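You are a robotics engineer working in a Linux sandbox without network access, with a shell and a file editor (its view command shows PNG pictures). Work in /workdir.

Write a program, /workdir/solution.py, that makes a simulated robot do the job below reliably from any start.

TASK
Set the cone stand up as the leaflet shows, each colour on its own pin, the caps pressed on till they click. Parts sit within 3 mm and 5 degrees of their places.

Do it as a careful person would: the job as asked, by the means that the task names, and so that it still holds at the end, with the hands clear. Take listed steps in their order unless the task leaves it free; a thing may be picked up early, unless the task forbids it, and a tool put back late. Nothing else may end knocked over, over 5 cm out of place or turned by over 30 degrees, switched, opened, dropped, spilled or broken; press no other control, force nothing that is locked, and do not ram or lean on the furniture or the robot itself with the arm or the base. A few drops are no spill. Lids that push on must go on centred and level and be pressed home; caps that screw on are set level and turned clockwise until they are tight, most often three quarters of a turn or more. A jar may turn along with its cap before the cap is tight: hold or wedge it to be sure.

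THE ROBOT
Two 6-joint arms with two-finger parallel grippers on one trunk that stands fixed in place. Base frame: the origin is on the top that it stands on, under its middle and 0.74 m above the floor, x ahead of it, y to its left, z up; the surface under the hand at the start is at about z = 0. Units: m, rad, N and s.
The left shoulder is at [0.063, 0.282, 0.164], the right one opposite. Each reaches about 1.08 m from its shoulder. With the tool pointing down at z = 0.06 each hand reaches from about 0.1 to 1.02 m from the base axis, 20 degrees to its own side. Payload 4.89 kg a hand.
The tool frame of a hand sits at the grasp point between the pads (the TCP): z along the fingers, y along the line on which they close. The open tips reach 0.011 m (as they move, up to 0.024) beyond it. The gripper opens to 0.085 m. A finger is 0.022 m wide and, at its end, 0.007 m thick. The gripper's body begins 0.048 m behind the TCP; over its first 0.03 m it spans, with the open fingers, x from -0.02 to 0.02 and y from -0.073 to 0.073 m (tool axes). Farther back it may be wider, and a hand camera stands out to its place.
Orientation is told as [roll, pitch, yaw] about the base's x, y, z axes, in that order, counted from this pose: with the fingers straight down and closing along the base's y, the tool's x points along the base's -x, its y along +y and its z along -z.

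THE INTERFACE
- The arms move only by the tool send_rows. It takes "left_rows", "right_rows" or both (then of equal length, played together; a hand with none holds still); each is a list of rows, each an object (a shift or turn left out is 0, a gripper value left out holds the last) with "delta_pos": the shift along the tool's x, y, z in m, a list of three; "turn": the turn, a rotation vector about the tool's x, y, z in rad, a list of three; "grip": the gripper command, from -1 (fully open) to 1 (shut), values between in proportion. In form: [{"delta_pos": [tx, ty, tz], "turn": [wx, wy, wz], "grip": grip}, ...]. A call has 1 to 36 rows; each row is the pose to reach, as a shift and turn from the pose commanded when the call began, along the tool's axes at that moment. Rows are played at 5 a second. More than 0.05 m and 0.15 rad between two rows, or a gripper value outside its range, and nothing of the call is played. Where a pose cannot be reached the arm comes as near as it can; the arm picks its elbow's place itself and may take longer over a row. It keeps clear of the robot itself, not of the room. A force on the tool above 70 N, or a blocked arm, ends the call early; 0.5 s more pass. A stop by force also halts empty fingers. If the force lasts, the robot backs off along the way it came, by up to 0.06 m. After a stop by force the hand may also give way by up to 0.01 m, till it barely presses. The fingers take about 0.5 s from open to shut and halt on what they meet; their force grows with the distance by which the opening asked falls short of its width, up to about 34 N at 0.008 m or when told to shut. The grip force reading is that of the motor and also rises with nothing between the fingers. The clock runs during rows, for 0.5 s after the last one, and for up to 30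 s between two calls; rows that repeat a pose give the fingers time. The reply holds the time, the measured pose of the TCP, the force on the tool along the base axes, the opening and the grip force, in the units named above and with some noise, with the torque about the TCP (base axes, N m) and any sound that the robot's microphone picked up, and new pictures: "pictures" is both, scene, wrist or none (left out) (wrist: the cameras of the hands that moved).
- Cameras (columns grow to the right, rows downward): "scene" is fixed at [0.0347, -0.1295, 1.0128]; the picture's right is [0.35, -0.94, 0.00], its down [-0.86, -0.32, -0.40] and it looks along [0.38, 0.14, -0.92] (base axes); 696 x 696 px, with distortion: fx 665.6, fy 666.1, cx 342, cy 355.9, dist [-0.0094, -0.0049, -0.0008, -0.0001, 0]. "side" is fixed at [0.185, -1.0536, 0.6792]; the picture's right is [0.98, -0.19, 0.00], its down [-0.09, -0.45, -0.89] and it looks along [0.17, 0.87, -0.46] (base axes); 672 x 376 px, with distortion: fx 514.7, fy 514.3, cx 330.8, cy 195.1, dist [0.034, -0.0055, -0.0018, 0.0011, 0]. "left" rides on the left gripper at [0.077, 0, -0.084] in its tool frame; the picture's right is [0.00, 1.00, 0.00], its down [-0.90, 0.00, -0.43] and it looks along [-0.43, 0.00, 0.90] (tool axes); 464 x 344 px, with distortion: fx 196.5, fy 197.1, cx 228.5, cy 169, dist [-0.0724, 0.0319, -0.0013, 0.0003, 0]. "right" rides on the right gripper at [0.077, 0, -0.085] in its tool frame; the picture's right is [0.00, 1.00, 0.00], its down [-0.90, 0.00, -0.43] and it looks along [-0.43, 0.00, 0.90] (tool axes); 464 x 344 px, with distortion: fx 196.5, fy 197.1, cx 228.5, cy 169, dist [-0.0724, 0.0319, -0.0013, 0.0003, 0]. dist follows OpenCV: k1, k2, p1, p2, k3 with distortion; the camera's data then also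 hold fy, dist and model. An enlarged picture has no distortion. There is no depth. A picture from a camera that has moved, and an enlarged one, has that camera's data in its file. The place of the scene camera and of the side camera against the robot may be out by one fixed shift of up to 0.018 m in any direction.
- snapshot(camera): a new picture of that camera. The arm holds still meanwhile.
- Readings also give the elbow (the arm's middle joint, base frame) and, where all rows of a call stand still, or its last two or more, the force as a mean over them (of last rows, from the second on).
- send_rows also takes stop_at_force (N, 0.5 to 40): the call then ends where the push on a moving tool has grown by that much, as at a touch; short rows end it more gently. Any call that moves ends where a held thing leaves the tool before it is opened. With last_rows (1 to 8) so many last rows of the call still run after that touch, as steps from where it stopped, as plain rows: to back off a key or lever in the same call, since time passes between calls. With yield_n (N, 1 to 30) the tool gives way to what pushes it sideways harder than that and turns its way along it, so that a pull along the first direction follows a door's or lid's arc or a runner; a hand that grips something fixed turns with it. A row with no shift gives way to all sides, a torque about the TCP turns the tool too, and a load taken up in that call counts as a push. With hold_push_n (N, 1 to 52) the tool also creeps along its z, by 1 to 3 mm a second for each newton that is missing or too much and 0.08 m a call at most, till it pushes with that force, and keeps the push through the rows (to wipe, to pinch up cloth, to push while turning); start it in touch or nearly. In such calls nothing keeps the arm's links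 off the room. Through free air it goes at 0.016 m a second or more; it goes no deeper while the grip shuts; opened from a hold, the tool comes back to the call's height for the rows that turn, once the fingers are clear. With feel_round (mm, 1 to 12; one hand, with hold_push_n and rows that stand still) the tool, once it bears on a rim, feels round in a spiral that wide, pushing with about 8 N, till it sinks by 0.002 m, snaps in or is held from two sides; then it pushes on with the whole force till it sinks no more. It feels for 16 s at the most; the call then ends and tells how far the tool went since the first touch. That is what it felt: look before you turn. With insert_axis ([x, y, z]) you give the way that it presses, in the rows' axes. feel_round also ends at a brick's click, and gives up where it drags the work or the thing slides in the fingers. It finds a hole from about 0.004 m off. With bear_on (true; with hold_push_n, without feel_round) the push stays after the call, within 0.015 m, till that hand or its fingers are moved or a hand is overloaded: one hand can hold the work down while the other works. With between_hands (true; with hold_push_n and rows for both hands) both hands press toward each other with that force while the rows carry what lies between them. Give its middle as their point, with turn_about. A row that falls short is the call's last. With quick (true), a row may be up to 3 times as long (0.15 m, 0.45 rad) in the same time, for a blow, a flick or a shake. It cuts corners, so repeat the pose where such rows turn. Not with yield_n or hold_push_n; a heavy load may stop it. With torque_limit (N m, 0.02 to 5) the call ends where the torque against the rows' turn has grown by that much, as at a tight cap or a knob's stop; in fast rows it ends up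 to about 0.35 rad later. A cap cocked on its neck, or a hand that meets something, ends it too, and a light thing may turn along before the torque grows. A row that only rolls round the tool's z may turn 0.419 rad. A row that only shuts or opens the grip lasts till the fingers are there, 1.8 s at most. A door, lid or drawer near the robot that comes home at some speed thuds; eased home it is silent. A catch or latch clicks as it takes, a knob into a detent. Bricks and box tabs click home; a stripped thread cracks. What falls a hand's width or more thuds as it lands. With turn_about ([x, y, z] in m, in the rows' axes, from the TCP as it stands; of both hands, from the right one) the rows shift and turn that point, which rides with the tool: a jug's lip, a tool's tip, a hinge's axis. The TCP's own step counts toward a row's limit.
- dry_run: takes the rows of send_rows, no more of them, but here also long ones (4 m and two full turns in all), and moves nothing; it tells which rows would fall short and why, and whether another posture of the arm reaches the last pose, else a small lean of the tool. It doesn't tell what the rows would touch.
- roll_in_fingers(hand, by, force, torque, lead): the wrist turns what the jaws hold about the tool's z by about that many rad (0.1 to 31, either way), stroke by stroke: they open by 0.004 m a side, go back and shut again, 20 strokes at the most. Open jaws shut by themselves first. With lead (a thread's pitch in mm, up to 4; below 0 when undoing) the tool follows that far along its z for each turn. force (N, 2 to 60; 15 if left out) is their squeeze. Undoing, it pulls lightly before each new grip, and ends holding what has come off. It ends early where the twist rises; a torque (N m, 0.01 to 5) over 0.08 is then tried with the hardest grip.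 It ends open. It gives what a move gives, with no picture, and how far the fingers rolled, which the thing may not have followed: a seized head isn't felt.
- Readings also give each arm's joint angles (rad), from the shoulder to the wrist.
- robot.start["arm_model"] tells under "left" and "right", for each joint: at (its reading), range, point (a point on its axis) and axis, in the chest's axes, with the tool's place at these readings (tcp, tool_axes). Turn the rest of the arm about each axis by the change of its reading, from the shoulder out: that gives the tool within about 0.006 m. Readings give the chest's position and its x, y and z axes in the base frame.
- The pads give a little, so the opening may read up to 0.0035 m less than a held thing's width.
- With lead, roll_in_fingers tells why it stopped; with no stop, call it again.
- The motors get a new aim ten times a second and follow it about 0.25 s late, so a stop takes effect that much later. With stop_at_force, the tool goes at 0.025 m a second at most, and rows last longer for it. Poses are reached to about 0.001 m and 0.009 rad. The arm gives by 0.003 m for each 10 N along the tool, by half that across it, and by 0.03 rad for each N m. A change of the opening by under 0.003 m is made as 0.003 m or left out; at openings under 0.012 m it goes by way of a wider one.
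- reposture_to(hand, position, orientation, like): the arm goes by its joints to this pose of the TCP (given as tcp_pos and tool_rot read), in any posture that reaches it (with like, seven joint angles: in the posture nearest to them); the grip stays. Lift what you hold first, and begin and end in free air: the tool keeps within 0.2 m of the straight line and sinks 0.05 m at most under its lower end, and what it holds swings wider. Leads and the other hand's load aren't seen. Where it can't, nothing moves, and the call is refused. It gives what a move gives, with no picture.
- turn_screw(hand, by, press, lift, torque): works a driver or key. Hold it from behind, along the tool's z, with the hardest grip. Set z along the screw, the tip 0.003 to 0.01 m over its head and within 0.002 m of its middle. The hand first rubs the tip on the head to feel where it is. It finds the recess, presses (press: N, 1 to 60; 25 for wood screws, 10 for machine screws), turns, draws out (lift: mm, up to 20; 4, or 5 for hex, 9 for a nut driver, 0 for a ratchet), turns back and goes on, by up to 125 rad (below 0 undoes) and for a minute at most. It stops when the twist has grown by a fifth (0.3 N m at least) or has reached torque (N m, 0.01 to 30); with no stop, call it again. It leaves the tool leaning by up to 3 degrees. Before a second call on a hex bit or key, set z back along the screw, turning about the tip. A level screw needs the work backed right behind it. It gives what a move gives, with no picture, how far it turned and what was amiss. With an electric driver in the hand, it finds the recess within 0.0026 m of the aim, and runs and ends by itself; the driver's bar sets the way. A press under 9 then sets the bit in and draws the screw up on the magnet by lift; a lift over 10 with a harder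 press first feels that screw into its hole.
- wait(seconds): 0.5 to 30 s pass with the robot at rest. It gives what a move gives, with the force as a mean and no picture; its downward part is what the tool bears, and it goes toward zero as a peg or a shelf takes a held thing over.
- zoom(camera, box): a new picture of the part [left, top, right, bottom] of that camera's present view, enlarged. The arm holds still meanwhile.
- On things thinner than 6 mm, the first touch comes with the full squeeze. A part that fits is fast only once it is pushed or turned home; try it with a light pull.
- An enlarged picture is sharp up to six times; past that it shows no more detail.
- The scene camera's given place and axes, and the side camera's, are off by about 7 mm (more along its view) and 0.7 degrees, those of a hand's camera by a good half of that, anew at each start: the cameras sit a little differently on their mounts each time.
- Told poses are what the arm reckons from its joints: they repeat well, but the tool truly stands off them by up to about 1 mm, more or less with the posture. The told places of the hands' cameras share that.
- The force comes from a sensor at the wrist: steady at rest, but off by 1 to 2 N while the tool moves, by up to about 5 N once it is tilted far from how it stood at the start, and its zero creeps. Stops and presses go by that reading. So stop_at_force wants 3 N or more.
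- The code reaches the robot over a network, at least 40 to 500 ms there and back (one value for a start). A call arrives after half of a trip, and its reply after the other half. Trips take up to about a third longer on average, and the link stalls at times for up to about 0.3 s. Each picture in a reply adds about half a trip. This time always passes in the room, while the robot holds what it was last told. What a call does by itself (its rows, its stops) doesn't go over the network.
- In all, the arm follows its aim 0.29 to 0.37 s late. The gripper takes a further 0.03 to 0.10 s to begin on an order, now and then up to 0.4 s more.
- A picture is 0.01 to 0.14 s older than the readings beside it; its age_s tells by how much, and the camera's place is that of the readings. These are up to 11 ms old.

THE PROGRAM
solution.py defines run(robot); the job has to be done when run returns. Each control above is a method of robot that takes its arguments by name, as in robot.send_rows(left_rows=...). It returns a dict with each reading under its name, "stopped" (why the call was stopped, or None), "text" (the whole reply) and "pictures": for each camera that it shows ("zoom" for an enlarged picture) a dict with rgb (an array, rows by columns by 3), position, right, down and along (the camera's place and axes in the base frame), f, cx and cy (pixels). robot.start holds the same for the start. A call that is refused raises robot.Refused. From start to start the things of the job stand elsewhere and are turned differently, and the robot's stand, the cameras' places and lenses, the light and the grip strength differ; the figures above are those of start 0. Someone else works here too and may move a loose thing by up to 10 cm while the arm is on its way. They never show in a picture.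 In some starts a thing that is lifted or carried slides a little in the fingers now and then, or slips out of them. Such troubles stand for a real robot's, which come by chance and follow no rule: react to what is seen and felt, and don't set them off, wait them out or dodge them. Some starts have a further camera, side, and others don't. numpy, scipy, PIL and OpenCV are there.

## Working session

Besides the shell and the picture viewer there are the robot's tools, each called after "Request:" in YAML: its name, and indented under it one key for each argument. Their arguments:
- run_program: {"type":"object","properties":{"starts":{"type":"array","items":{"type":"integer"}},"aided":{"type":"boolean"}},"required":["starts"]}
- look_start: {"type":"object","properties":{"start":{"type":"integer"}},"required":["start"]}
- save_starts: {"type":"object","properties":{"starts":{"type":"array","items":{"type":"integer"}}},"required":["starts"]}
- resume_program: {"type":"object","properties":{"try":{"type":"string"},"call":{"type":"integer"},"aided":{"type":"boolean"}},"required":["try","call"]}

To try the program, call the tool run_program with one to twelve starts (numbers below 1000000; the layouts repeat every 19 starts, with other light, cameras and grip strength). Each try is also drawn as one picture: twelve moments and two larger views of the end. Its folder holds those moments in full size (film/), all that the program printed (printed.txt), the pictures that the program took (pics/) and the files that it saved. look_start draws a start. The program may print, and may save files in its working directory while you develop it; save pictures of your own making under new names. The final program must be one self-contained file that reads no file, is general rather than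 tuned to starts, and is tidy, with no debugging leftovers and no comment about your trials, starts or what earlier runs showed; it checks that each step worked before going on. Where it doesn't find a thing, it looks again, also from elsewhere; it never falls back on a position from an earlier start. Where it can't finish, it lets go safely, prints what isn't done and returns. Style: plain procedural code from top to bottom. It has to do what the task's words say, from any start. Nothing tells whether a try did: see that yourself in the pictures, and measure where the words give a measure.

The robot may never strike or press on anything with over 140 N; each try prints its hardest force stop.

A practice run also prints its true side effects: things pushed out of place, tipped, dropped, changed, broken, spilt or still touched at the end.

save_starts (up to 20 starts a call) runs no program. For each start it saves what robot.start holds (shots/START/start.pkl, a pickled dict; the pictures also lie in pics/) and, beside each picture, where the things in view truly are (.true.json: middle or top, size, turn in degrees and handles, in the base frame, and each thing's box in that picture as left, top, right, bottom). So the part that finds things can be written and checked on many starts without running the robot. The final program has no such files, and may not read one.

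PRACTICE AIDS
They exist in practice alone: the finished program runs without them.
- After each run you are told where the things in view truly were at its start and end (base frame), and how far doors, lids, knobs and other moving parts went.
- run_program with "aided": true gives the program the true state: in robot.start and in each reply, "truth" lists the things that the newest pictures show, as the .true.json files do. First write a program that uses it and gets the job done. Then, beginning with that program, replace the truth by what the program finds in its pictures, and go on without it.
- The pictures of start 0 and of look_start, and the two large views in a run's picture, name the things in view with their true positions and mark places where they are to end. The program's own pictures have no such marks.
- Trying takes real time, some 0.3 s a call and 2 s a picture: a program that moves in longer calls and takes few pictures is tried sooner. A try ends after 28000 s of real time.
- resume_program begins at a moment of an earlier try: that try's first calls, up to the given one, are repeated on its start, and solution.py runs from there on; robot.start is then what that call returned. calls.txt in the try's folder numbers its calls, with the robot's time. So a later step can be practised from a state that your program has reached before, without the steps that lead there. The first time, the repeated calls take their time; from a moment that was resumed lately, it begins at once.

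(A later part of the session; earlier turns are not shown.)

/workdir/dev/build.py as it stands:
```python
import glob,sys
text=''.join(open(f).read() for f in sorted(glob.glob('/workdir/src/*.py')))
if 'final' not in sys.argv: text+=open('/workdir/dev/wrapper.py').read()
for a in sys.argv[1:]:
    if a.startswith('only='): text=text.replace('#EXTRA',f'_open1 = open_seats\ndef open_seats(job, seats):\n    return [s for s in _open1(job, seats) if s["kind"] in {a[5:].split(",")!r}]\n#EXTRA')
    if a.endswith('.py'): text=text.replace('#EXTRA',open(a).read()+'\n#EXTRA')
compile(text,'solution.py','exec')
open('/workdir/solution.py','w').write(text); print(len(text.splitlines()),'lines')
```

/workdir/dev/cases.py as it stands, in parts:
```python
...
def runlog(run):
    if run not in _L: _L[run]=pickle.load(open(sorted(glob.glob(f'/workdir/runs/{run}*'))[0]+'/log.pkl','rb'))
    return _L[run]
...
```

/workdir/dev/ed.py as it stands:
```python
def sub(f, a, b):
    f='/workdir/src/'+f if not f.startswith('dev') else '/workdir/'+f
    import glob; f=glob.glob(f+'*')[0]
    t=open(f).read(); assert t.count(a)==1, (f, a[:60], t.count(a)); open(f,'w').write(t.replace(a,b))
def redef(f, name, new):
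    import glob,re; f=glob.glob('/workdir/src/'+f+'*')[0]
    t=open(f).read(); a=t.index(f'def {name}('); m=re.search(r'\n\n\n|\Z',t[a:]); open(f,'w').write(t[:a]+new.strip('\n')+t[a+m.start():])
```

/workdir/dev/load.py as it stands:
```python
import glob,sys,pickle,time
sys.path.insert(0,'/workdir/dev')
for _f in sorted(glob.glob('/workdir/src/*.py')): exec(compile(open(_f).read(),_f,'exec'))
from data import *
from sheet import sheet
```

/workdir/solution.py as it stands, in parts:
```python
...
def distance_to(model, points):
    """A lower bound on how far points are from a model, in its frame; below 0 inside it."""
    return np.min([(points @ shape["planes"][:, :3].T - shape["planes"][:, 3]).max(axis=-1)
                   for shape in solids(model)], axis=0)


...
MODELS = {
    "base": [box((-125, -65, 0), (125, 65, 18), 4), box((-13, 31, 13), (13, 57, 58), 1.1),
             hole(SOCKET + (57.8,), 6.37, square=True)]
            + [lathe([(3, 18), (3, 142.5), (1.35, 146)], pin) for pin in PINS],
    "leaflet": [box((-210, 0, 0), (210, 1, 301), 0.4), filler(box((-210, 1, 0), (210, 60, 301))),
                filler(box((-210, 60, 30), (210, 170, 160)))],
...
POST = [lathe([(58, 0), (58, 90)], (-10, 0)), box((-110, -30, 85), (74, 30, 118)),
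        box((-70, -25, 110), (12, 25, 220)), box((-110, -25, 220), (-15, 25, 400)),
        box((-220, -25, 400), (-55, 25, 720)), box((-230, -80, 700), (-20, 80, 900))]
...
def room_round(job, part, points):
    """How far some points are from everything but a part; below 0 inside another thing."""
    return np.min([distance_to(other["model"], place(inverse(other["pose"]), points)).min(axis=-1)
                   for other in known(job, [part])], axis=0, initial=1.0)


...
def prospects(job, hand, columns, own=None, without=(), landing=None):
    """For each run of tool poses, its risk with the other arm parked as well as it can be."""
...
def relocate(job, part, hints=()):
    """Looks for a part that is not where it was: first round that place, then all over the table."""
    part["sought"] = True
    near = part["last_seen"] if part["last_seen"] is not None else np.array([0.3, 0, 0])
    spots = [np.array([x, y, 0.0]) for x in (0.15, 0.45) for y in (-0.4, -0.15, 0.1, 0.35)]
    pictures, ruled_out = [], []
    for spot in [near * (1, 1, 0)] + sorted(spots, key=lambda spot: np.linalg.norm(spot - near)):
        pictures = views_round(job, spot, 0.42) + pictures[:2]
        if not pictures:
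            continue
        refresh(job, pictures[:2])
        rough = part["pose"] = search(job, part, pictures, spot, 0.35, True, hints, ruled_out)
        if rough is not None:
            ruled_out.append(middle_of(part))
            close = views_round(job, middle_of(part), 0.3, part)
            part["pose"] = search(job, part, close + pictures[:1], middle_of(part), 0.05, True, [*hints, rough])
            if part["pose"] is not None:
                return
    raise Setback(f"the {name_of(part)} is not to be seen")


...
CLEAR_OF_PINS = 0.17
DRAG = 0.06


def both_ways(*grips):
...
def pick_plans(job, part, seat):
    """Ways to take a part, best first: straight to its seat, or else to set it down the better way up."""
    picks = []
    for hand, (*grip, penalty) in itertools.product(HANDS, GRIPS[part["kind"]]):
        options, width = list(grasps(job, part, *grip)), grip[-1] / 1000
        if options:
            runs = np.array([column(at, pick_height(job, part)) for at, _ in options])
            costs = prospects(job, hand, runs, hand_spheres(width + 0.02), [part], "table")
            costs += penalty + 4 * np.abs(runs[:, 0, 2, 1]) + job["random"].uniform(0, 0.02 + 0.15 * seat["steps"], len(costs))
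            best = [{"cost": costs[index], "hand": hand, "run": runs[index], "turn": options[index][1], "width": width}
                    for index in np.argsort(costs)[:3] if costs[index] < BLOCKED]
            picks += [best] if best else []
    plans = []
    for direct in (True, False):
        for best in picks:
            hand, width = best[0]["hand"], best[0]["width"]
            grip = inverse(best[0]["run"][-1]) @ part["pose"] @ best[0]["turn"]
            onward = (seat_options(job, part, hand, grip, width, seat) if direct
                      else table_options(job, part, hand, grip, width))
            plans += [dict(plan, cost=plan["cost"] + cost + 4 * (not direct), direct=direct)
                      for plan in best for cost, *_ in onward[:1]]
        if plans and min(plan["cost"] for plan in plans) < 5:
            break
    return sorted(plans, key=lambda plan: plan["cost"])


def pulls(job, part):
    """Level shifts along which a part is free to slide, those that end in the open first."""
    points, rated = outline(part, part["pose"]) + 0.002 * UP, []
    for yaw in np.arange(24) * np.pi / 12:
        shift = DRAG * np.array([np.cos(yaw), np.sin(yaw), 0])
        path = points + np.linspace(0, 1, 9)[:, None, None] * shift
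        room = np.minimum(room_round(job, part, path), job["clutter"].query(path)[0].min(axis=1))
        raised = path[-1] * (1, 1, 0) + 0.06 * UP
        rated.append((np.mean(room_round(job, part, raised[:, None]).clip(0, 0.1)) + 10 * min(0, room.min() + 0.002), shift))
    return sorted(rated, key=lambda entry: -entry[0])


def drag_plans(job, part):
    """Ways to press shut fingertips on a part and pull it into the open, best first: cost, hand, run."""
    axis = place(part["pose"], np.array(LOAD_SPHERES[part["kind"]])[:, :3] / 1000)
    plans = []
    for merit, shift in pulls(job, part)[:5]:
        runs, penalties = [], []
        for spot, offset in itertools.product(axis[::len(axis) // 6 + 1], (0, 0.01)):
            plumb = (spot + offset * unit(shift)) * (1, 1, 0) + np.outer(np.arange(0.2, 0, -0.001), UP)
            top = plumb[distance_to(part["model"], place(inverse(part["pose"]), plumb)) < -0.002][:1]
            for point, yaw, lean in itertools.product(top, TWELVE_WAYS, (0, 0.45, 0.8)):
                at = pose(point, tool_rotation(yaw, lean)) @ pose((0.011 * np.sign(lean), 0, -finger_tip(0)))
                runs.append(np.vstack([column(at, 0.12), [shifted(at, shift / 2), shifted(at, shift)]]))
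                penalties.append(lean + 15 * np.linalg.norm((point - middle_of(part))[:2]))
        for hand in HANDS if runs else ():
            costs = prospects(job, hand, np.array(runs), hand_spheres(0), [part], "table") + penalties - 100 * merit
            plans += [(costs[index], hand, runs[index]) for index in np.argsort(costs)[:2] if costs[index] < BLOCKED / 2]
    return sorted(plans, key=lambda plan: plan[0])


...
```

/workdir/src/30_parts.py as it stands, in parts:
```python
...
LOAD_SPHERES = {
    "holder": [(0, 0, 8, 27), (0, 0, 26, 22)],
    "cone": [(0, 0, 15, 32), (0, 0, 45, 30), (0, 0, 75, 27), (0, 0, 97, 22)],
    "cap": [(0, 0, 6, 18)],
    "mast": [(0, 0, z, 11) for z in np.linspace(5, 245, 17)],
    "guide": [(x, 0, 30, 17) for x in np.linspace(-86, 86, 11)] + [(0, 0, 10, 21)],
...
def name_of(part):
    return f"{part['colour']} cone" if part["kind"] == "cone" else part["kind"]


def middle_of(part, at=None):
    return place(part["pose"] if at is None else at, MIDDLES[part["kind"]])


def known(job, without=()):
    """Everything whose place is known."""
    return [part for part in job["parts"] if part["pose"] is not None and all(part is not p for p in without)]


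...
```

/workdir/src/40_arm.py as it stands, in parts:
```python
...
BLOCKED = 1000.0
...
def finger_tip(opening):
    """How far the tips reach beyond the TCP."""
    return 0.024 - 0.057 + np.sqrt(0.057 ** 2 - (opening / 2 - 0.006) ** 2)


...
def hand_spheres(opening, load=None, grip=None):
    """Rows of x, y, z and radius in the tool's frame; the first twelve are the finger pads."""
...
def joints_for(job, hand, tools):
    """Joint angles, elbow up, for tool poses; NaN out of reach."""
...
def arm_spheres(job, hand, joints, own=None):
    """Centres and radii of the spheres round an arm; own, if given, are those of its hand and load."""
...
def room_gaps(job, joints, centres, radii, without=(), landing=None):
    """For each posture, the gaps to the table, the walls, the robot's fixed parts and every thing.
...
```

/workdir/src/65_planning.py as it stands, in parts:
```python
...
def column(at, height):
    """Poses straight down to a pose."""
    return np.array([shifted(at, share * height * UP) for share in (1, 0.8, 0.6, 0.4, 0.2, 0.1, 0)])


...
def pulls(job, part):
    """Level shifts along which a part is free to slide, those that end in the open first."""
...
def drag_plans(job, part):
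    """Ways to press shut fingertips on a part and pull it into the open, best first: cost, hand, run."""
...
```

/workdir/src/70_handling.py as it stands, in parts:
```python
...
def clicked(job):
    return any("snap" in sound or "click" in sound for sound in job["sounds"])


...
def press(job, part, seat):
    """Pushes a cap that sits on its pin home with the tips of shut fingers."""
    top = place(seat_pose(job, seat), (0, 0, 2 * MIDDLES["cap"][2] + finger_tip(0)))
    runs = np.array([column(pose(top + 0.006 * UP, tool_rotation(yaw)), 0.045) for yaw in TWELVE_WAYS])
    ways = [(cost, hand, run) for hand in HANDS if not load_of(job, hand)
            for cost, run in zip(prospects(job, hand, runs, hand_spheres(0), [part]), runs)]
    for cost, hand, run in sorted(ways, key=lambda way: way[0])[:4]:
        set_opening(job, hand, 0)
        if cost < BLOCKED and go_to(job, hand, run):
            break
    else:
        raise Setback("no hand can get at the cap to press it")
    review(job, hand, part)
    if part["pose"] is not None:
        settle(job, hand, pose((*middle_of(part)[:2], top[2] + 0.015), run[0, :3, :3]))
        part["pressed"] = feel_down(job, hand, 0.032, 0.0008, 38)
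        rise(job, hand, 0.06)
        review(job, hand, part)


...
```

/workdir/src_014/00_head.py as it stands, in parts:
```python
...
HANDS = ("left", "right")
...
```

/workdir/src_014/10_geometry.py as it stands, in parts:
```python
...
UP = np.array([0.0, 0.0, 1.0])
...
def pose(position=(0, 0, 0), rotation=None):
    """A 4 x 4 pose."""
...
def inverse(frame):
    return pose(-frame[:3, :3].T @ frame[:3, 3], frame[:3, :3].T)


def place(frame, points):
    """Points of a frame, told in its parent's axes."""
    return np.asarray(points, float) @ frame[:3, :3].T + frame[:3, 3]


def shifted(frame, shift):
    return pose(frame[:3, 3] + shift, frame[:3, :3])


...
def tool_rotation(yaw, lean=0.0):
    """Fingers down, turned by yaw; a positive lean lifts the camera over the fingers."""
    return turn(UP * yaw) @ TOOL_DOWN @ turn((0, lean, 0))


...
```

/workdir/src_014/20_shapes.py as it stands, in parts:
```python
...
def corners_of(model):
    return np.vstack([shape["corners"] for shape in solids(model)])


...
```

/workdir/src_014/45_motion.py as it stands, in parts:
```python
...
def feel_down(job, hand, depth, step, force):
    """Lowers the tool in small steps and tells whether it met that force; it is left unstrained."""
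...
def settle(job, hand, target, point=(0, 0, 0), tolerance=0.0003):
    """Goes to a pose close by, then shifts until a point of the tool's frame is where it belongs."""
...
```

```bash
cd /workdir && cat dev/d3.py; tail -8 runs/019_start66/dev.log | cut -c1-200; tail -5 runs/019_start67/dev.log | cut -c1-200; grep -n "reply" runs/019_start69/dev.log | cut -c1-220; grep -n -B3 -A3 "held up" runs/019_start64/dev.log | cut -c1-220
```

```text
exec(open('/workdir/dev/cases.py').read())
for arg in sys.argv[1:]:
    run,kind=arg.split(':'); job=runlog(run)['job']
    part=[p for p in job['parts'] if p['kind']==kind and not p['seat']][0]
    seat=[s for s in leaflet_steps() if s['kind']==kind and s['colour']==part['colour']][-1]
    t0=time.time(); P=pick_plans(job,part,seat); t1=time.time(); D=drag_plans(job,part)
    B=inverse(job['base']['pose'])
    print(arg,place(B,middle_of(part))*1e3,'picks',[(round(p['cost'],1),p['hand'],p['direct']) for p in P[:1]],f'{t1-t0:.0f}s','drags',[(round(c,1),h,round(np.degrees(angle_between(r[0][:3,2],-UP))),B[:3,:3]@(r[-1,:3,3]-r[-3,:3,3])*1e3) for c,h,r in D[:2]],f'{time.time()-t1:.0f}s')
[712|1263] SETBACK in pick no hand can get at the cap
[712|1263]   plans [379.5  83.1  34.1] []
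[712|1263]   DRAG cap [379.5  83.1  34.1] []
[712|1263] SETBACK in pick no hand can get at the cap
[712|1263]   plans [379.5  83.1  34.1] []
[712|1263]   DRAG cap [379.5  83.1  34.1] []
[712|1263] SETBACK in pick no hand can get at the cap
[716|1294] END real 881s
[98|146] SETBACK in pick no hand can get at the holder
[98|146]   plans [ 41.8 -70.4  19.6] []
[98|146]   DRAG holder [ 41.8 -70.4  19.6] []
[98|146] SETBACK in pick no hand can get at the holder
[102|181] END real 186s
9:[76|116]   reply None thud [-0.8, 2.6, 1.1] [0.1537, 0.1591, 0.2981] 0.0416
48:[216|350]   reply None thud [0.0, 0.5, 1.1] [0.1949, 0.2083, 0.2205] 0.042
72:[298|491]   reply None thud [-1.0, 0.3, 0.0] [0.182, -0.207, 0.3307] 0.052
96:[375|624]   reply None thud [-0.8, -0.4, 0.0] [0.3156, 0.0173, 0.3802] 0.0497
121:[458|754]   reply None thud [-1.2, 0.3, 0.1] [0.2226, 0.0886, 0.3005] 0.038
145:[563|967]   reply None snap [-3.1, -3.1, 22.0] [0.2851, 0.1034, 0.1511] 0.0316
164:[625|1047]   reply None snap [-7.5, -5.4, 32.5] [0.3169, 0.0192, 0.1722] 0.0
165:[626|1055]   reply stopped in row 5 (right hand): the force on the tool passed its limit at 70 N (the reading None [-2.6, -0.3, 3.3] [0.3169, 0.0192, 0.1725] 0.0
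172:[647|1086]   reply None thud [1.4, 0.5, 0.1] [0.3628, -0.1263, 0.304] 0.0376
187:[710|1190]   reply None snap [0.2, -1.0, 13.7] [0.3365, -0.0536, 0.1577] 0.0316
198:[740|1227]   reply None thud, thud [0.7, 0.9, 0.9] [0.3477, 0.1069, 0.3242] 0.0179
238:[875|1420]   reply None thud [1.2, 0.7, 0.1] [0.3857, 0.059, 0.381] 0.0304
186-[715|1485]   PRESS
187-[721|1497]   m#125 cap 0.96/1 [ 0.5  0.2 -0.1] [-3 -3  0] B[ 82.3 -17.6 136.2]
188-[727|1504]   reply None snap [-4.2, 5.0, 29.3] [0.3617, -0.1198, 0.1724] 0.0
189:[730|1518] SETBACK in glide the left arm was held up
190-[730|1518]   PRESS
191-[734|1522]   m#126 cap 0.96/1 [ 0.   0.3 -1.4] [1 0 0] B[ 81.9 -17.6 134.8]
192:[743|1543] SETBACK in glide the left arm was held up
193-[743|1543]   PRESS
194-[747|1546]   m#127 cap 0.96/1 [ 0.1 -0.1 -0.1] [0 1 0] B[ 82.1 -17.5 134.7]
195:[756|1567] SETBACK in glide the left arm was held up
196-[756|1567]   PRESS
197-[760|1570]   m#128 cap 0.96/1 [ 0.1 -0.   0.1] [ 0 -1  0] B[ 82.1 -17.4 134.8]
198:[765|1586] SETBACK in glide the left arm was held up
199-[765|1586]   PRESS
200-[769|1589]   m#129 cap 0.97/1 [ 0.1  0.  -0.1] [0 0 0] B[ 82.  -17.3 134.8]
201:[778|1611] SETBACK in glide the left arm was held up
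202-[778|1611]   PRESS
203-[782|1614]   m#130 cap 0.96/1 [-0.2 -0.  -0. ] [2 0 0] B[ 82.1 -17.6 134.8]
204:[791|1635] SETBACK in glide the left arm was held up
205-[791|1635]   PRESS
206-[795|1638]   m#131 cap 0.96/1 [ 0.   0.1 -0.1] [-1  0  0] B[ 82.  -17.6 134.7]
207:[804|1660] SETBACK in glide the left arm was held up
208-[804|1660]   PRESS
209-[808|1663]   m#132 cap 0.96/1 [ 0.  -0.5  0.1] [0 0 0] B[ 82.4 -17.4 134.8]
210:[817|1684] SETBACK in glide the left arm was held up
211-[817|1684]   PRESS
212-[821|1688]   m#133 cap 0.96/1 [0.  0.3 0. ] [1 0 0] B[ 82.1 -17.5 134.8]
213:[830|1709] SETBACK in glide the left arm was held up
214-[830|1709]   PRESS
215-[834|1712]   m#134 cap 0.97/1 [ 0.   0.1 -0.1] [0 0 0] B[ 82.1 -17.5 134.8]
216:[839|1728] SETBACK in glide the left arm was held up
217-[839|1728]   PRESS
218-[843|1732]   m#135 cap 0.96/1 [ 0.2 -0.  -0.1] [0 0 0] B[ 82.1 -17.3 134.7]
219:[852|1753] SETBACK in glide the left arm was held up
220-[852|1753]   PRESS
221-[856|1756]   m#136 cap 0.96/1 [-0.1  0.1 -0.1] [0 0 0] B[ 82.  -17.5 134.6]
222:[865|1778] SETBACK in glide the left arm was held up
223-[865|1778]   PRESS
224-[869|1781]   m#137 cap 0.96/1 [ 0.1 -0.   0.1] [0 1 0] B[ 82.  -17.3 134.7]
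225:[878|1802] SETBACK in glide the left arm was held up
226-[878|1802]   PRESS
227-[882|1805]   m#138 cap 0.97/1 [-0.1 -0.1 -0.3] [1 0 0] B[ 82.1 -17.4 134.5]
228:[891|1826] SETBACK in glide the left arm was held up
229-[891|1826]   PRESS
230-[895|1830]   m#139 cap 0.96/1 [0.1 0.  0.3] [-1 -1  0] B[ 82.1 -17.3 134.7]
231:[904|1851] SETBACK in glide the left arm was held up
232-[904|1851]   PRESS
233-[908|1854]   m#140 cap 0.97/1 [ 0.2  0.1 -0.1] [2 0 0] B[ 82.  -17.2 134.6]
234:[915|1873] SETBACK in glide the left arm was held up
235-[915|1873]   PRESS
236-[919|1876]   m#141 cap 0.96/1 [ 0.1 -0.3  0.1] [-1  0  0] B[ 82.3 -17.  134.7]
237:[928|1897] SETBACK in glide the left arm was held up
238-[928|1897]   PRESS
239-[932|1900]   m#142 cap 0.96/1 [-0.3  0.3  0.2] [-1  1  0] B[ 82.1 -17.4 134.9]
240:[941|1922] SETBACK in glide the left arm was held up
241-[941|1922]   PRESS
242-[945|1925]   m#143 cap 0.96/1 [-0. -0. -0.] [1 1 0] B[ 82.1 -17.4 134.9]
243:[954|1946] SETBACK in glide the left arm was held up
244-[954|1946]   PRESS
245-[958|1950]   m#144 cap 0.95/1 [ 0.1 -0.2 -0. ] [-1 -1  0] B[ 82.3 -17.2 134.8]
246:[963|1965] SETBACK in glide the left arm was held up
247-[963|1965]   PRESS
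248-[967|1968]   m#145 cap 0.97/1 [ 0.1  0.  -0. ] [0 1 0] B[ 82.2 -17.1 134.8]
249:[976|1990] SETBACK in glide the left arm was held up
250-[976|1990]   PRESS
251-[980|1993]   m#146 cap 0.96/1 [-0.1 -0.1  0. ] [ 0 -1  0] B[ 82.3 -17.2 134.8]
252-[989|2013]   m#147 cap 0.97/1 [ 0.2  0.1 -0.2] [3 0 0] B[ 82.2 -17.1 134.7]
```

```bash
cd /workdir && cat > /tmp/e2.py <<'EOF'
exec(open('/workdir/dev/ed.py').read())
sub('70','''        settle(job, hand, pose((*middle_of(part)[:2], top[2] + 0.015), run[0, :3, :3]))
        part["pressed"] = feel_down(job, hand, 0.032, 0.0008, 38)
''','''        settle(job, hand, pose((*middle_of(part)[:2], top[2] + 0.015), run[0, :3, :3]))
        job["sounds"].clear()
        feel_down(job, hand, 0.022, 0.001, 4)
        part["pressed"] = feel_down(job, hand, 0.024, 0.0008, 30) or clicked(job)
''')
EOF
python3 /tmp/e2.py; python3 dev/build.py; cat dev/cases.py; cat > dev/d4.py <<'EOF'
exec(open('/workdir/dev/cases.py').read())
import collections
for arg in sys.argv[1:]:
    run,kind=arg.split(':'); job=runlog(run)['job']
    part=[p for p in job['parts'] if p['kind']==kind and not p['seat']][0]
    B=inverse(job['base']['pose'])
    print(arg, place(B,middle_of(part))*1e3, B[:3,:3]@part['pose'][:3,2], middle_of(part))
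    print([(round(m,3),(B[:3,:3]@s*1e3).round()) for m,s in pulls(job,part)[:5]])
    names=['range','table','wall','post','self','clutter']+[name_of(p) for p in known(job,[part])]
    top=middle_of(part)+UP*(place(part['pose'],corners_of(part['model']))[:,2].max()-middle_of(part)[2]-0.002)
    res=[]
    for hand in HANDS:
      for yaw in np.radians(np.arange(0,360,10)):
        for lean in np.radians([-50,-35,-20,0,15,25,35,45,55,65]):
            at = pose(top, tool_rotation(yaw, lean)) @ pose((0.011 * np.sign(lean), 0, -finger_tip(0)))
            j=joints_for(job,hand,at); c,r=arm_spheres(job,hand,j,hand_spheres(0))
            g=room_gaps(job,j,c,r,[part],'table')[0]
            j=joints_for(job,hand,column(at,0.12)); c,r=arm_spheres(job,hand,j,hand_spheres(0))
            g2=room_gaps(job,j,c,r,[part],'table').min(axis=0)
            res.append((round(g.min()*1e3,1),names[g.argmin()],round(g2.min()*1e3,1),names[g2.argmin()],hand,round(np.degrees(yaw)),round(np.degrees(lean))))
    for r in sorted(res,reverse=True)[:8]: print(r)
EOF
OMP_NUM_THREADS=1 python3 dev/d4.py 019_start66:cap 019_start68:cap 019_start67:holder
```

```text
2056 lines
exec(open('/workdir/dev/load.py').read())
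import zlib
np.set_printoptions(precision=1,suppress=True,linewidth=170)
_L={}
def runlog(run):
    if run not in _L: _L[run]=pickle.load(open(sorted(glob.glob(f'/workdir/runs/{run}*'))[0]+'/log.pkl','rb'))
    return _L[run]
def unpack(blob):
    job,part,pics,a=pickle.loads(zlib.decompress(blob))
    for p in job['parts']: p['model']=MODELS[p['kind']]
    job.setdefault('random',np.random.default_rng(0))
    for p in pics:
        p['rgb']=p['rgb'].astype(np.float32); p['smooth']=cv2.GaussianBlur(22*np.sqrt(p['rgb']+10),(0,0),0.8)
    return job,part,pics,a
def case(run,n):
    return unpack([c for c in runlog(run)['cases'] if c[1]==n][-1][2])
def draw(job,part,pic,at,text='',scale=1):
    im=np.ascontiguousarray(cv2.resize(pic['rgb'].clip(0,255).astype(np.uint8),None,fx=scale,fy=scale,interpolation=cv2.INTER_CUBIC))
    if at is not None:
        for u in visible_edges(job,pic,part,at)[1]: cv2.circle(im,(int(((u[0]+.5)*scale-.5)*8),int(((u[1]+.5)*scale-.5)*8)),6,(0,255,0),-1,cv2.LINE_AA,3)
    cv2.putText(im,text,(4,16),0,0.5,(255,0,255),1,cv2.LINE_AA); return im
def diff(a,b,axes=np.eye(3)): return f"{axes.T@(b[:3,3]-a[:3,3])*1e3}mm {axes.T@turn_vector(b[:3,:3]@a[:3,:3].T)*1e3}mrad"
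019_start66:cap [-11.3  16.   34.8] [ 0.4 -0.9 -0. ] [0.4 0.1 0. ]
[(np.float64(0.031), array([-56.,  22.,   0.])), (np.float64(0.029), array([-48.,  36.,   0.])), (np.float64(0.029), array([55., 24.,  0.])), (np.float64(0.016), array([-60.,   7.,  -0.])), (np.float64(0.006), array([59.,  9.,  0.]))]
(np.float64(-3.1), 'teal cone', np.float64(-3.1), 'teal cone', 'right', 320, 55)
(np.float64(-3.1), 'teal cone', np.float64(-3.1), 'teal cone', 'left', 320, 55)
(np.float64(-3.3), 'teal cone', np.float64(-3.3), 'teal cone', 'right', 30, 55)
(np.float64(-3.3), 'teal cone', np.float64(-3.3), 'teal cone', 'left', 30, 55)
(np.float64(-3.5), 'teal cone', np.float64(-3.5), 'teal cone', 'right', 330, 55)
(np.float64(-3.5), 'teal cone', np.float64(-3.5), 'teal cone', 'left', 330, 55)
(np.float64(-3.7), 'base', np.float64(-3.7), 'base', 'right', 0, 65)
(np.float64(-3.8), 'teal cone', np.float64(-3.8), 'teal cone', 'right', 40, 55)
019_start68:cap [13.5 19.5 34.2] [-0.3 -1.  -0. ] [ 0.4 -0.1  0. ]
[(np.float64(0.029), array([58., 17.,  0.])), (np.float64(0.027), array([-58.,  14.,   0.])), (np.float64(0.027), array([51., 31.,  0.])), (np.float64(0.019), array([-60.,  -1.,   0.])), (np.float64(0.014), array([60.,  1., -0.]))]
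(np.float64(-1.8), 'base', np.float64(-1.8), 'base', 'right', 180, 0)
(np.float64(-1.8), 'base', np.float64(-1.8), 'base', 'right', 0, 0)
(np.float64(-1.8), 'base', np.float64(-1.8), 'base', 'left', 180, 0)
(np.float64(-1.8), 'base', np.float64(-1.8), 'base', 'left', 0, 0)
(np.float64(-1.9), 'base', np.float64(-1.9), 'base', 'right', 10, 45)
(np.float64(-1.9), 'base', np.float64(-1.9), 'base', 'left', 10, 45)
(np.float64(-2.1), 'base', np.float64(-2.1), 'base', 'right', 0, 45)
(np.float64(-2.1), 'base', np.float64(-2.1), 'base', 'left', 190, -50)
019_start67:holder [   0.3 -310.7   20. ] [-0.5  0.8 -0.3] [ 0.  -0.1  0. ]
[(np.float64(0.1), array([-57.,  20.,   0.])), (np.float64(0.1), array([-60.,   4.,  -0.])), (np.float64(0.1), array([-59., -11.,  -0.])), (np.float64(0.1), array([-54., -26.,  -0.])), (np.float64(0.1), array([-45., -39.,  -0.]))]
(np.float64(19.0), 'post', np.float64(19.0), 'post', 'left', 240, 65)
(np.float64(17.9), 'post', np.float64(17.9), 'post', 'left', 310, 55)
(np.float64(17.8), 'post', np.float64(17.8), 'post', 'left', 300, 55)
(np.float64(17.7), 'post', np.float64(17.7), 'post', 'left', 250, 55)
(np.float64(17.4), 'post', np.float64(17.4), 'post', 'right', 320, 55)
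(np.float64(17.4), 'post', np.float64(17.4), 'post', 'left', 320, 55)
(np.float64(17.4), 'post', np.float64(17.4), 'post', 'left', 240, 55)
(np.float64(17.3), 'post', np.float64(17.3), 'post', 'left', 260, 55)
```

```bash
cd /workdir && ls -t dev | head -40; ls runs | tail -40; ls runs/019_start66 runs/016* | head -40; cat dev/drop_mg.py | head -30
```

```text
d4.py
v_grip.py
drop_mg.py
drop.py
t_tip.py
cases.py
wrapper.py
v_layers.py
mastlog.sh
x_drag.py
d3.py
t_search.py
ed.py
d2.py
mock.py
build.py
stats.py
d1.py
cache
t_find.py
t_survey.py
t_col.py
show.py
t_plan.py
t_ik.py
t_leaf.py
load.py
c2.py
c1.py
data.py
e4.py
m4.py
e3.py
m3.py
m2.py
e2.py
m1.py
measure.py
head.py
sheet.py
011_start25
011_start4
012_start38
012_start39
012_start40
012_start41
012_start42
012_start43
012_start44
012_start45
013_start46
013_start47
013_start48
013_start49
013_start50
013_start51
014_start52
014_start53
014_start54
014_start55
014_start56
014_start57
015_start56
016_start56
017_start41
017_start45
017_start55
017_start56
018_start58
018_start59
018_start60
018_start61
018_start62
018_start63
019_start64
019_start65
019_start66
019_start67
019_start68
019_start69
runs/016_start56:
calls.txt
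dev.log
film
film.png
log.pkl
pics
printed.txt
solution.py

runs/019_start66:
calls.txt
dev.log
film
film.png
log.pkl
pics
printed.txt
solution.py
# practice only: lets go of every part once on its way, to exercise the recovery
DROP_SHARE = 1.0 
_DROP = {"left": None, "done": [], "rng": None}
_play2, _pick2 = play, pick
def pick(job, part, seat):
    if _DROP["rng"] is None:
        _DROP["rng"] = np.random.default_rng(int(job["lenses"]["left"]["f"] * 1e4))
    if seat["kind"] in ("mast", "guide") and not any(seat is s for s in _DROP["done"]) and _DROP["rng"].random() < DROP_SHARE:
        _DROP["left"] = int(_DROP["rng"].integers(3, 24))
    _DROP["done"].append(seat)
    _pick2(job, part, seat)
def play(job, hand, tools, **options):
    part = load_of(job, hand)
    if part and not options and _DROP["left"] is not None:
        if _DROP["left"] < len(tools):
            n = _DROP["left"]; _DROP["left"] = None
            if n > 20: _play2(job, hand, tools[:n - 10]); tools = tools[n - 10:]; n = 10
            rows = rows_to(job, hand, list(tools[:n + 2]))
            rows[hand + "_rows"][n]["grip"] = 1 - 2 * (part["width"] + 0.006) / FULLY_OPEN
            send(job, **rows); _log("DROPPED", name_of(part), middle_of(part) * 1e3)
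            send(job, **{hand + "_rows": [{}] * 5})
            lose(part); raise Setback("test drop")
        _DROP["left"] -= len(tools)
    if options and part: _DROP["left"] = None
    return _play2(job, hand, tools, **options)
```

```bash
cd /workdir && cat dev/x_drag.py; tail -8 runs/019_start66/calls.txt | cut -c1-200; tail -6 runs/019_start67/calls.txt | cut -c1-200;  tail -6 runs/019_start68/calls.txt | cut -c1-200
```

```text
_prospects3 = prospects
def assemble(job, seats):
    for kind, n, lean in (("cap", 0, 0), ("cap", 1, 0.45), ("cap", 2, 0.8), ("guide", 0, 0), ("mast", 0, 0.8)):
        part = [p for p in job["parts"] if p["kind"] == kind][n]
        globals()["prospects"] = lambda job, hand, runs, own=None, without=(), landing=None: _prospects3(job, hand, runs, own, without, landing) + (np.abs(np.arccos(-runs[:, 0, 2, 2].clip(-1, 1)) - lean) * 50 if landing == "table" else 0)
        try:
            before = middle_of(part)
            drag(job, part); relocate(job, part)
            _log("RESULT", kind, (middle_of(part) - before) * 1e3)
        except Setback as e: print(e)
_play3 = play
def play(job, hand, tools, **o):
    r = _play3(job, hand, tools, **o)
    if o or len(tools) == 1: _log("   play", len(tools), o, r, job["state"][hand + "_force"], tool(job, hand)[:3, 3] * 1e3)
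    return r
709 1257.8 s send_rows
710 1261.9 s send_rows
711 1263.2 s send_rows
712 1263.3 s zoom
713 1288.0 s dry_run
714 1291.1 s send_rows
715 1291.3 s dry_run
716 1294.4 s send_rows
97 145.5 s send_rows
98 145.6 s zoom
99 175.8 s dry_run
100 177.5 s send_rows
101 177.6 s dry_run
102 181.2 s send_rows
603 922.2 s send_rows
604 922.3 s zoom
605 952.4 s dry_run
606 954.7 s send_rows
607 954.8 s dry_run
608 958.7 s send_rows
```

```bash
cd /workdir && cat > /tmp/e3.py <<'EOF'
exec(open('/workdir/dev/ed.py').read())
sub('30','''    return np.min([distance_to(other["model"], place(inverse(other["pose"]), points)).min(axis=-1)
                   for other in known(job, [part])], axis=0, initial=1.0)
''','''    things = [(other["model"], other["pose"]) for other in known(job, [part])] + [(POST, pose())]
    return np.min([distance_to(model, place(inverse(at), points)).min(axis=-1) for model, at in things], axis=0)
''')
sub('65','''        rated.append((np.mean(room_round(job, part, raised[:, None]).clip(0, 0.1)) + 10 * min(0, room.min() + 0.002), shift))
''','''        merit = np.mean(room_round(job, part, raised[:, None]).clip(0, 0.1)) + 10 * min(0, room.min() + 0.002)
        rated.append((merit - 0.1 * np.linalg.norm(middle_of(part) + shift - TABLE_MIDDLE), shift))
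''')
sub('65','DRAG = 0.06\n','DRAG = 0.06\nTABLE_MIDDLE = np.array([0.33, 0.0, 0.0])\n')
sub('65','(0, 0.45, 0.8))','(0, 0.45, 0.8, 1.0))')
sub('65','''    plans = []
    for merit, shift in pulls''','''    plans, own = [], hand_spheres(0)
    own[:12, 3] -= 0.005  # The fingertips feel their way, so they may brush what stands beside the part.
    for merit, shift in pulls''')
sub('65','prospects(job, hand, np.array(runs), hand_spheres(0), [part], "table")','prospects(job, hand, np.array(runs), own, [part], "table")')
sub('60','np.array([0.3, 0, 0])\n','TABLE_MIDDLE\n')
EOF
python3 /tmp/e3.py
cat > dev/x_resume.py <<'EOF'
def new_job(robot, seats):
    job = _pickle.load(open("/workdir/runs/RESUMED/log.pkl", "rb"))["job"]
    job.update(robot=robot, state=robot.start)
    for part in job["parts"]:
        part["model"] = MODELS[part["kind"]]
        for key in ("seat", "bound_for"):
            if part[key]: part[key] = next(s for s in seats if s["kind"] == part[key]["kind"] and np.allclose(s["spot"], part[key]["spot"]))
    _JOB["job"] = job
    return job
def survey(job): pass
EOF
cat >> dev/build.py <<'EOF'
for a in sys.argv[1:]:
    if a.startswith('resume='):
        text=text.replace('#EXTRA',open('/workdir/dev/x_resume.py').read().replace('RESUMED',a[7:])+'\n#EXTRA'); open('/workdir/solution.py','w').write(text)
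EOF
python3 dev/build.py; OMP_NUM_THREADS=1 python3 dev/d3.py 019_start66:cap 019_start68:cap 019_start67:holder
```

```text
2059 lines
019_start66:cap [-11.3  16.   34.8] picks [] 0s drags [] 1s
019_start68:cap [13.5 19.5 34.2] picks [] 0s drags [(np.float64(1.3), 'right', 26, array([-58.3,  14.2,   0.1])), (np.float64(1.3), 'left', 26, array([-58.3,  14.2,   0.1]))] 1s
019_start67:holder [   0.3 -310.7   20. ] picks [] 0s drags [(np.float64(-4.6), 'right', 0, array([53.9, 26.3,  0. ])), (np.float64(-4.6), 'left', 26, array([58.9, 11.4,  0. ]))] 2s
```

```bash
cd /workdir && cat > dev/d5.py <<'EOF'
exec(open('/workdir/dev/cases.py').read())
job=runlog('019_start66')['job']
part=[p for p in job['parts'] if p['kind']=='cap' and not p['seat'] and p['pose'][2,3]>0.02][0]
B=inverse(job['base']['pose'])
own=hand_spheres(0); own[:12,3]-=0.005
top=middle_of(part)+UP*0.014
res=[]
for dy in (0,0.004):
  for yaw in np.radians(np.arange(0,360,15)):
    for lean in (-0.8,-0.45,0,0.45,0.8,1.0):
        at = pose(top+job['base']['pose'][:3,1]*dy, tool_rotation(yaw, lean)) @ pose((0.011 * np.sign(lean), 0, -finger_tip(0)))
        c=place(at,own[:,:3]); best=(9,0,0)
        for o in known(job,[part]):
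            d=distance_to(o['model'],place(inverse(o['pose']),c))-own[:,3]
            best=min(best,(round(d.min()*1e3,1),name_of(o),int(d.argmin())))
        res.append((*best,round(np.degrees(yaw)),lean,dy))
for r in sorted(res,reverse=True)[:12]: print(r)
for m,s in pulls(job,part)[:5]: print(m,B[:3,:3]@s*1e3)
EOF
OMP_NUM_THREADS=1 python3 dev/d5.py
```

```text
(np.float64(2.1), 'teal cone', 3, 15, 1.0, 0)
(np.float64(1.7), 'base', 1, 30, 1.0, 0)
(np.float64(1.6), 'base', 10, 225, -0.8, 0.004)
(np.float64(1.6), 'base', 10, 210, -0.8, 0.004)
(np.float64(1.6), 'base', 10, 195, -0.8, 0.004)
(np.float64(1.6), 'base', 7, 345, 0.8, 0.004)
(np.float64(1.6), 'base', 7, 330, 0.8, 0.004)
(np.float64(1.6), 'base', 7, 0, 0.8, 0.004)
(np.float64(1.6), 'base', 4, 180, -0.8, 0.004)
(np.float64(1.6), 'base', 4, 165, -0.8, 0.004)
(np.float64(1.6), 'base', 4, 150, -0.8, 0.004)
(np.float64(1.6), 'base', 1, 45, 0.8, 0.004)
0.019378224331951716 [55.1 23.7  0.1]
0.015237876488255385 [-55.7  22.3   0. ]
0.013446223449316178 [-48.1  35.9   0.1]
0.0009648913180977225 [-59.6   7.1  -0. ]
-0.0016536149280497112 [59.4  8.6  0. ]
```

```bash
cd /workdir && python3 - <<'EOF'
exec(open('/workdir/dev/ed.py').read())
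sub('65','own[:12, 3] -= 0.005  #','own[:12, 3] = 0  #')
EOF
python3 dev/build.py; OMP_NUM_THREADS=1 python3 dev/d3.py 019_start66:cap 019_start68:cap 019_start67:holder; python3 dev/build.py resume=019_start66
```

```text
2059 lines
019_start66:cap [-11.3  16.   34.8] picks [] 0s drags [(np.float64(1.9), 'right', 46, array([55.1, 23.7,  0.1])), (np.float64(1.9), 'left', 46, array([55.1, 23.7,  0.1]))] 1s
019_start68:cap [13.5 19.5 34.2] picks [] 0s drags [(np.float64(1.0), 'left', 0, array([-58.3,  14.2,   0.1])), (np.float64(1.0), 'right', 0, array([-58.3,  14.2,   0.1]))] 1s
019_start67:holder [   0.3 -310.7   20. ] picks [] 0s drags [(np.float64(-4.6), 'right', 0, array([53.9, 26.3,  0. ])), (np.float64(-4.6), 'left', 26, array([58.9, 11.4,  0. ]))] 2s
2059 lines
```

Request:
resume_program:
  try: "019_start66"
  call: 716

```text
start 66: the program ran to its end; ended at 2199 s after 432 calls; force stops 0; side effects: none; picture: runs/020_start66/film.png
truly, at the start (base frame, m): stand base middle [0.365, 0.07, 0.073], turned -83.0 degrees; cone holder middle [0.367, 0.289, 0.021], turned 150.0 degrees; red thread cone middle [0.165, -0.149, 0.057], turned 58.0 degrees; cone holder middle [0.337, 0.446, 0.021], turned 177.0 degrees; teal thread cone middle [0.188, 0.163, 0.057], turned -79.0 degrees; cone holder middle [0.543, 0.056, 0.021], turned -179.0 degrees; yellow thread cone middle [0.494, -0.15, 0.057], turned 137.0 degrees; square mast middle [0.259, 0.088, 0.006], turned 57.0 degrees; thread guide middle [0.459, 0.372, 0.022], turned -103.0 degrees; cone cap middle [0.271, -0.22, 0.007], turned -174.0 degrees; cone cap middle [0.075, -0.176, 0.007], turned 113.0 degrees; cone cap middle [0.447, -0.227, 0.007], turned 159.0 degrees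; leaflet middle [0.614, 0.354, 0.133], turned -91.0 degrees; press spindle middle [0.398, -0.45, 0.069], turned -90.0 degrees
truly, at the end (base frame, m): stand base middle [0.365, 0.07, 0.073], turned -83.0 degrees; cone holder middle [0.338, 0.15, 0.039], turned -102.0 degrees; red thread cone middle [0.337, 0.149, 0.079], turned 59.0 degrees; cone holder middle [0.347, 0.068, 0.039], turned -170.0 degrees; teal thread cone middle [0.346, 0.068, 0.079], turned -130.0 degrees; cone holder middle [0.358, -0.013, 0.039], turned -142.0 degrees; yellow thread cone middle [0.358, -0.012, 0.079], turned 99.0 degrees; square mast middle [0.259, 0.088, 0.006], turned 57.0 degrees; thread guide middle [0.459, 0.372, 0.022], turned -103.0 degrees; cone cap middle [0.271, -0.22, 0.007], turned -174.0 degrees; cone cap middle [0.075, -0.176, 0.007], turned 113.0 degrees; cone cap middle [0.38, 0.083, 0.033], turned -62.0 degrees; press spindle middle [0.398, -0.45, 0.069], turned -90.0 degrees; leaflet middle [0.614, 0.354, 0.133], turned -91.0 degrees; punch die middle [0.288, -0.405, 0.015], turned -90.0 degrees; press frame middle [0.408, -0.61, 0.073], turned -90.0 degrees
Stopping: the cap could not be fitted
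Not done: cap, cap, cap, mast, guide
```

```bash
cd /workdir && head -24 runs/020_start66/dev.log | cut -c1-200; cat dev/show.py; ls runs/020_start66/film
```

```text
[0|1294] FILL cap orange [-82. -18.] real 317s
[0|1294]   plans [379.5  83.1  34.1] []
[0|1294]   DRAG cap [379.5  83.1  34.1] ['1.9 right lean 46 [ 30. -52.   0.]']
[7|1317]   LOSE cap [379.5  83.1  34.1]
[19|1331]   search #0 cap None
[27|1347]   search #2 cap [381.5  83.3  34. ] up -0.00
[34|1362]   search #6 cap [379.7  83.2  34. ] up -0.00
[34|1362]   plans [379.7  83.2  34. ] []
[34|1362]   DRAG cap [379.7  83.2  34. ] ['1.9 right lean 46 [ 30. -52.   0.]']
[42|1389]   LOSE cap [379.7  83.2  34. ]
[54|1402]   search #9 cap None
[61|1415]   search #11 cap [380.8  83.2  34. ] up -0.00
[68|1430]   search #15 cap [379.5  83.2  34.1] up -0.00
[68|1430]   plans [379.5  83.2  34.1] []
[68|1430]   DRAG cap [379.5  83.2  34.1] ['1.9 right lean 46 [ 30. -52.   0.]']
[76|1457]   LOSE cap [379.5  83.2  34.1]
[86|1471]   search #18 cap [378.8  81.4  16. ] up -0.00
[95|1485]   search #20 cap [379.7  83.1  34. ] up -0.00
[95|1485]   plans [379.7  83.1  34. ] []
[95|1485]   DRAG cap [379.7  83.1  34. ] ['1.9 right lean 46 [ 30. -52.   0.]']
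[104|1514]   LOSE cap [379.7  83.1  34. ]
[114|1528]   search #23 cap [377.8  82.3  16. ] up 0.00
[123|1544]   search #25 cap [379.8  83.2  34. ] up -0.00
[123|1544]   plans [379.8  83.2  34. ] []
import sys,glob,pickle,cv2,numpy as np
sys.path.insert(0,'/workdir/dev'); from sheet import sheet
d=sorted(glob.glob(f'/workdir/runs/{sys.argv[1]}*'))[0]
L=pickle.load(open(d+'/log.pkl','rb'))
idx=[i for a in sys.argv[2].split(',') for i in (range(int(a.split('-')[0]),int(a.split('-')[1])+1) if '-' in a else [int(a)])]
n=len(idx); cols=min(n,3) if n<=6 else 4
sheet([cv2.imdecode(L['shots'][i],1)[:,:,::-1] for i in idx],cols,'/workdir/view/a.png',(464,348) if n<=6 else (360,270))
00_0s.png
01_50s.png
02_109s.png
03_177s.png
04_317s.png
05_500s.png
06_775s.png
07_1014s.png
08_1256s.png
09_1471s.png
10_1821s.png
11_2199s.png
```

```bash
cd /workdir && python3 - <<'EOF'
exec(open('/workdir/dev/ed.py').read())
redef('65','drag_plans','''def drag_plans(job, part):
    """Ways to press shut fingertips on a part and pull it into the open, best first: cost, hand, run."""
    axis = place(part["pose"], np.array(LOAD_SPHERES[part["kind"]])[:, :3] / 1000)
    plans, own, random = [], hand_spheres(0), job["random"]
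    own[:12, 3] -= 0.002  # The fingertips feel their way, so they may brush what stands beside the part.
    for merit, shift in pulls(job, part)[:4]:
        runs, penalties = [], []
        for _ in range(1200):
            spot = random.choice(axis) + random.normal(0, 0.004, 3)
            plumb = spot * (1, 1, 0) + np.outer(np.arange(0.2, 0, -0.001), UP)
            yaw, lean, aside = random.uniform((0, 0.1, -0.005), (2 * np.pi, 1.1, 0.005))
            for point in plumb[distance_to(part["model"], place(inverse(part["pose"]), plumb)) < -0.002][:1]:
                at = pose(point + 0.002 * UP, tool_rotation(yaw, lean)) @ pose((0.011, aside, -finger_tip(0)))
                runs.append(np.vstack([column(at, 0.12), [shifted(at, shift / 4), shifted(at, shift)]]))
                penalties.append(lean + 15 * np.linalg.norm((point - middle_of(part))[:2]) + 60 * abs(aside))
        for hand in HANDS if runs else ():
            costs = prospects(job, hand, np.array(runs), own, [part], "table") + penalties - 100 * merit
            plans += [(costs[index], hand, runs[index]) for index in np.argsort(costs)[:2] if costs[index] < BLOCKED / 2]
    return sorted(plans, key=lambda plan: plan[0])
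''')
EOF
python3 dev/build.py; OMP_NUM_THREADS=1 python3 dev/d3.py 019_start66:cap 019_start66:cap 019_start66:cap 019_start68:cap 019_start68:cap 019_start67:holder
```

```text
2060 lines
019_start66:cap [-11.3  16.   34.8] picks [] 0s drags [(np.float64(2.9), 'right', 52, array([-48.1,  35.9,   0.1])), (np.float64(2.9), 'left', 52, array([-48.1,  35.9,   0.1]))] 11s
019_start66:cap [-11.3  16.   34.8] picks [] 0s drags [(np.float64(1.7), 'right', 27, array([-55.7,  22.3,   0. ])), (np.float64(1.8), 'left', 27, array([-55.7,  22.3,   0. ]))] 12s
019_start66:cap [-11.3  16.   34.8] picks [] 0s drags [(np.float64(2.8), 'right', 56, array([-55.7,  22.3,   0. ])), (np.float64(2.8), 'left', 56, array([-55.7,  22.3,   0. ]))] 10s
019_start68:cap [13.5 19.5 34.2] picks [] 0s drags [(np.float64(1.7), 'left', 20, array([57.6, 16.9,  0. ])), (np.float64(1.8), 'left', 23, array([57.6, 16.9,  0. ]))] 11s
019_start68:cap [13.5 19.5 34.2] picks [] 0s drags [(np.float64(1.8), 'left', 22, array([51.3, 31.2,  0.1])), (np.float64(1.8), 'right', 29, array([57.6, 16.9,  0. ]))] 11s
019_start67:holder [   0.3 -310.7   20. ] picks [] 0s drags [(np.float64(-4.7), 'left', 32, array([58.9, 11.4,  0. ])), (np.float64(-4.6), 'left', 32, array([58.9, 11.4,  0. ]))] 8s
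```

```bash
cd /workdir && python3 dev/build.py resume=019_start66
```

```text
2060 lines
```

Request:
resume_program:
  try: "019_start66"
  call: 716

```text
start 66: the program ran to its end; ended at 2279 s after 537 calls; force stops 0; side effects: none; picture: runs/021_start66/film.png
truly, at the start (base frame, m): stand base middle [0.365, 0.07, 0.073], turned -83.0 degrees; cone holder middle [0.367, 0.289, 0.021], turned 150.0 degrees; red thread cone middle [0.165, -0.149, 0.057], turned 58.0 degrees; cone holder middle [0.337, 0.446, 0.021], turned 177.0 degrees; teal thread cone middle [0.188, 0.163, 0.057], turned -79.0 degrees; cone holder middle [0.543, 0.056, 0.021], turned -179.0 degrees; yellow thread cone middle [0.494, -0.15, 0.057], turned 137.0 degrees; square mast middle [0.259, 0.088, 0.006], turned 57.0 degrees; thread guide middle [0.459, 0.372, 0.022], turned -103.0 degrees; cone cap middle [0.271, -0.22, 0.007], turned -174.0 degrees; cone cap middle [0.075, -0.176, 0.007], turned 113.0 degrees; cone cap middle [0.447, -0.227, 0.007], turned 159.0 degrees; leaflet middle [0.614, 0.354, 0.133], turned -91.0 degrees; press spindle middle [0.398, -0.45, 0.069], turned -90.0 degrees
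truly, at the end (base frame, m): stand base middle [0.365, 0.07, 0.073], turned -83.0 degrees; cone holder middle [0.338, 0.15, 0.039], turned -102.0 degrees; red thread cone middle [0.337, 0.149, 0.079], turned 59.0 degrees; teal thread cone middle [0.347, 0.069, 0.079], turned -77.0 degrees; cone holder middle [0.357, -0.013, 0.039], turned -142.0 degrees; yellow thread cone middle [0.357, -0.012, 0.079], turned 99.0 degrees; square mast middle [0.409, 0.076, 0.143], turned -174.0 degrees; thread guide middle [0.409, 0.076, 0.265], turned -84.0 degrees; cone cap middle [0.357, -0.013, 0.142], turned -111.0 degrees; cone cap middle [0.347, 0.068, 0.142], turned 66.0 degrees; cone cap middle [0.338, 0.15, 0.142], turned -176.0 degrees; press spindle middle [0.398, -0.45, 0.069], turned -90.0 degrees; leaflet middle [0.614, 0.354, 0.133], turned -91.0 degrees; punch die middle [0.288, -0.405, 0.015], turned -90.0 degrees; press frame middle [0.408, -0.61, 0.073], turned -90.0 degrees
the cap is not where it was; trying again
the cap slipped out of the left hand; trying again
the fingers met something on their way to the cap; trying again
the cap has slid in the fingers; trying again
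the right arm was held up; trying again
The cone stand is set up.
```

```bash
cd /workdir && grep -E "DRAG|LOSE|search|SETB|FILL" runs/021_start66/dev.log | head -30 | cut -c1-200; python3 dev/build.py resume=019_start67
```

```text
[0|1294] FILL cap orange [-82. -18.] real 0s
[0|1294]   DRAG cap [379.5  83.1  34.1] ['2.9 right lean 52 [30. 52.  0.]']
[6|1326]   LOSE cap [379.5  83.1  34.1]
[17|1346]   search #0 cap [378.   83.1  16. ] up -0.00
[26|1362]   search #2 cap [380.   82.6  34.1] up 0.00
[26|1362]   DRAG cap [380.   82.6  34.1] ['1.7 right lean 27 [15.5 58.   0. ]']
[34|1402]   LOSE cap [380.   82.6  34.1]
[45|1422]   search #5 cap [375.6  96.5  34. ] up -0.00
[52|1435]   search #7 cap [375.8  95.2  33.1] up 0.07
[52|1435]   DRAG cap [375.8  95.2  33.1] ['0.3 right lean 6 [42.4 42.4  0. ]']
[60|1483]   LOSE cap [375.8  95.2  33.1]
[72|1504]   search #10 cap [387.8 109.2  22.6] up 1.00
[79|1518]   search #12 cap [388.3 109.1  22.7] up 1.00
[79|1518]   DRAG cap [388.3 109.1  22.7] ['-0.0 left lean 19 [30. 52.  0.]']
[86|1559]   LOSE cap [388.3 109.1  22.7]
[94|1572]   search #15 cap [412.3 153.6  24.7] up 1.00
[101|1586]   search #17 cap [413.6 154.   24.6] up 1.00
[149|1666] FILL cap orange [  0. -18.] real 218s
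[160|1682]   LOSE cap [  76.4 -175.4    7. ]
[160|1682] SETBACK in pick the cap is not where it was
[168|1693]   search #31 cap [  13.8 -137.3    6.8] up 1.00
[179|1716]   search #33 cap [  14.8 -136.3    8.1] up 1.00
[225|1784] FILL cap orange [ 82. -18.] real 277s
[246|1818]   LOSE cap [330.  -97.2 269.7]
[246|1818] SETBACK in play the cap slipped out of the left hand
[256|1836]   search #48 cap [447.   32.9  16. ] up -0.00
[267|1855]   search #50 cap [448.5  32.8  13.7] up 0.07
[280|1885]   LOSE cap [449.3  31.8  14.3]
[280|1885] SETBACK in pick the fingers met something on their way to the cap
[290|1897]   search #55 cap [445.6  32.1  15.9] up 0.00
2060 lines
```

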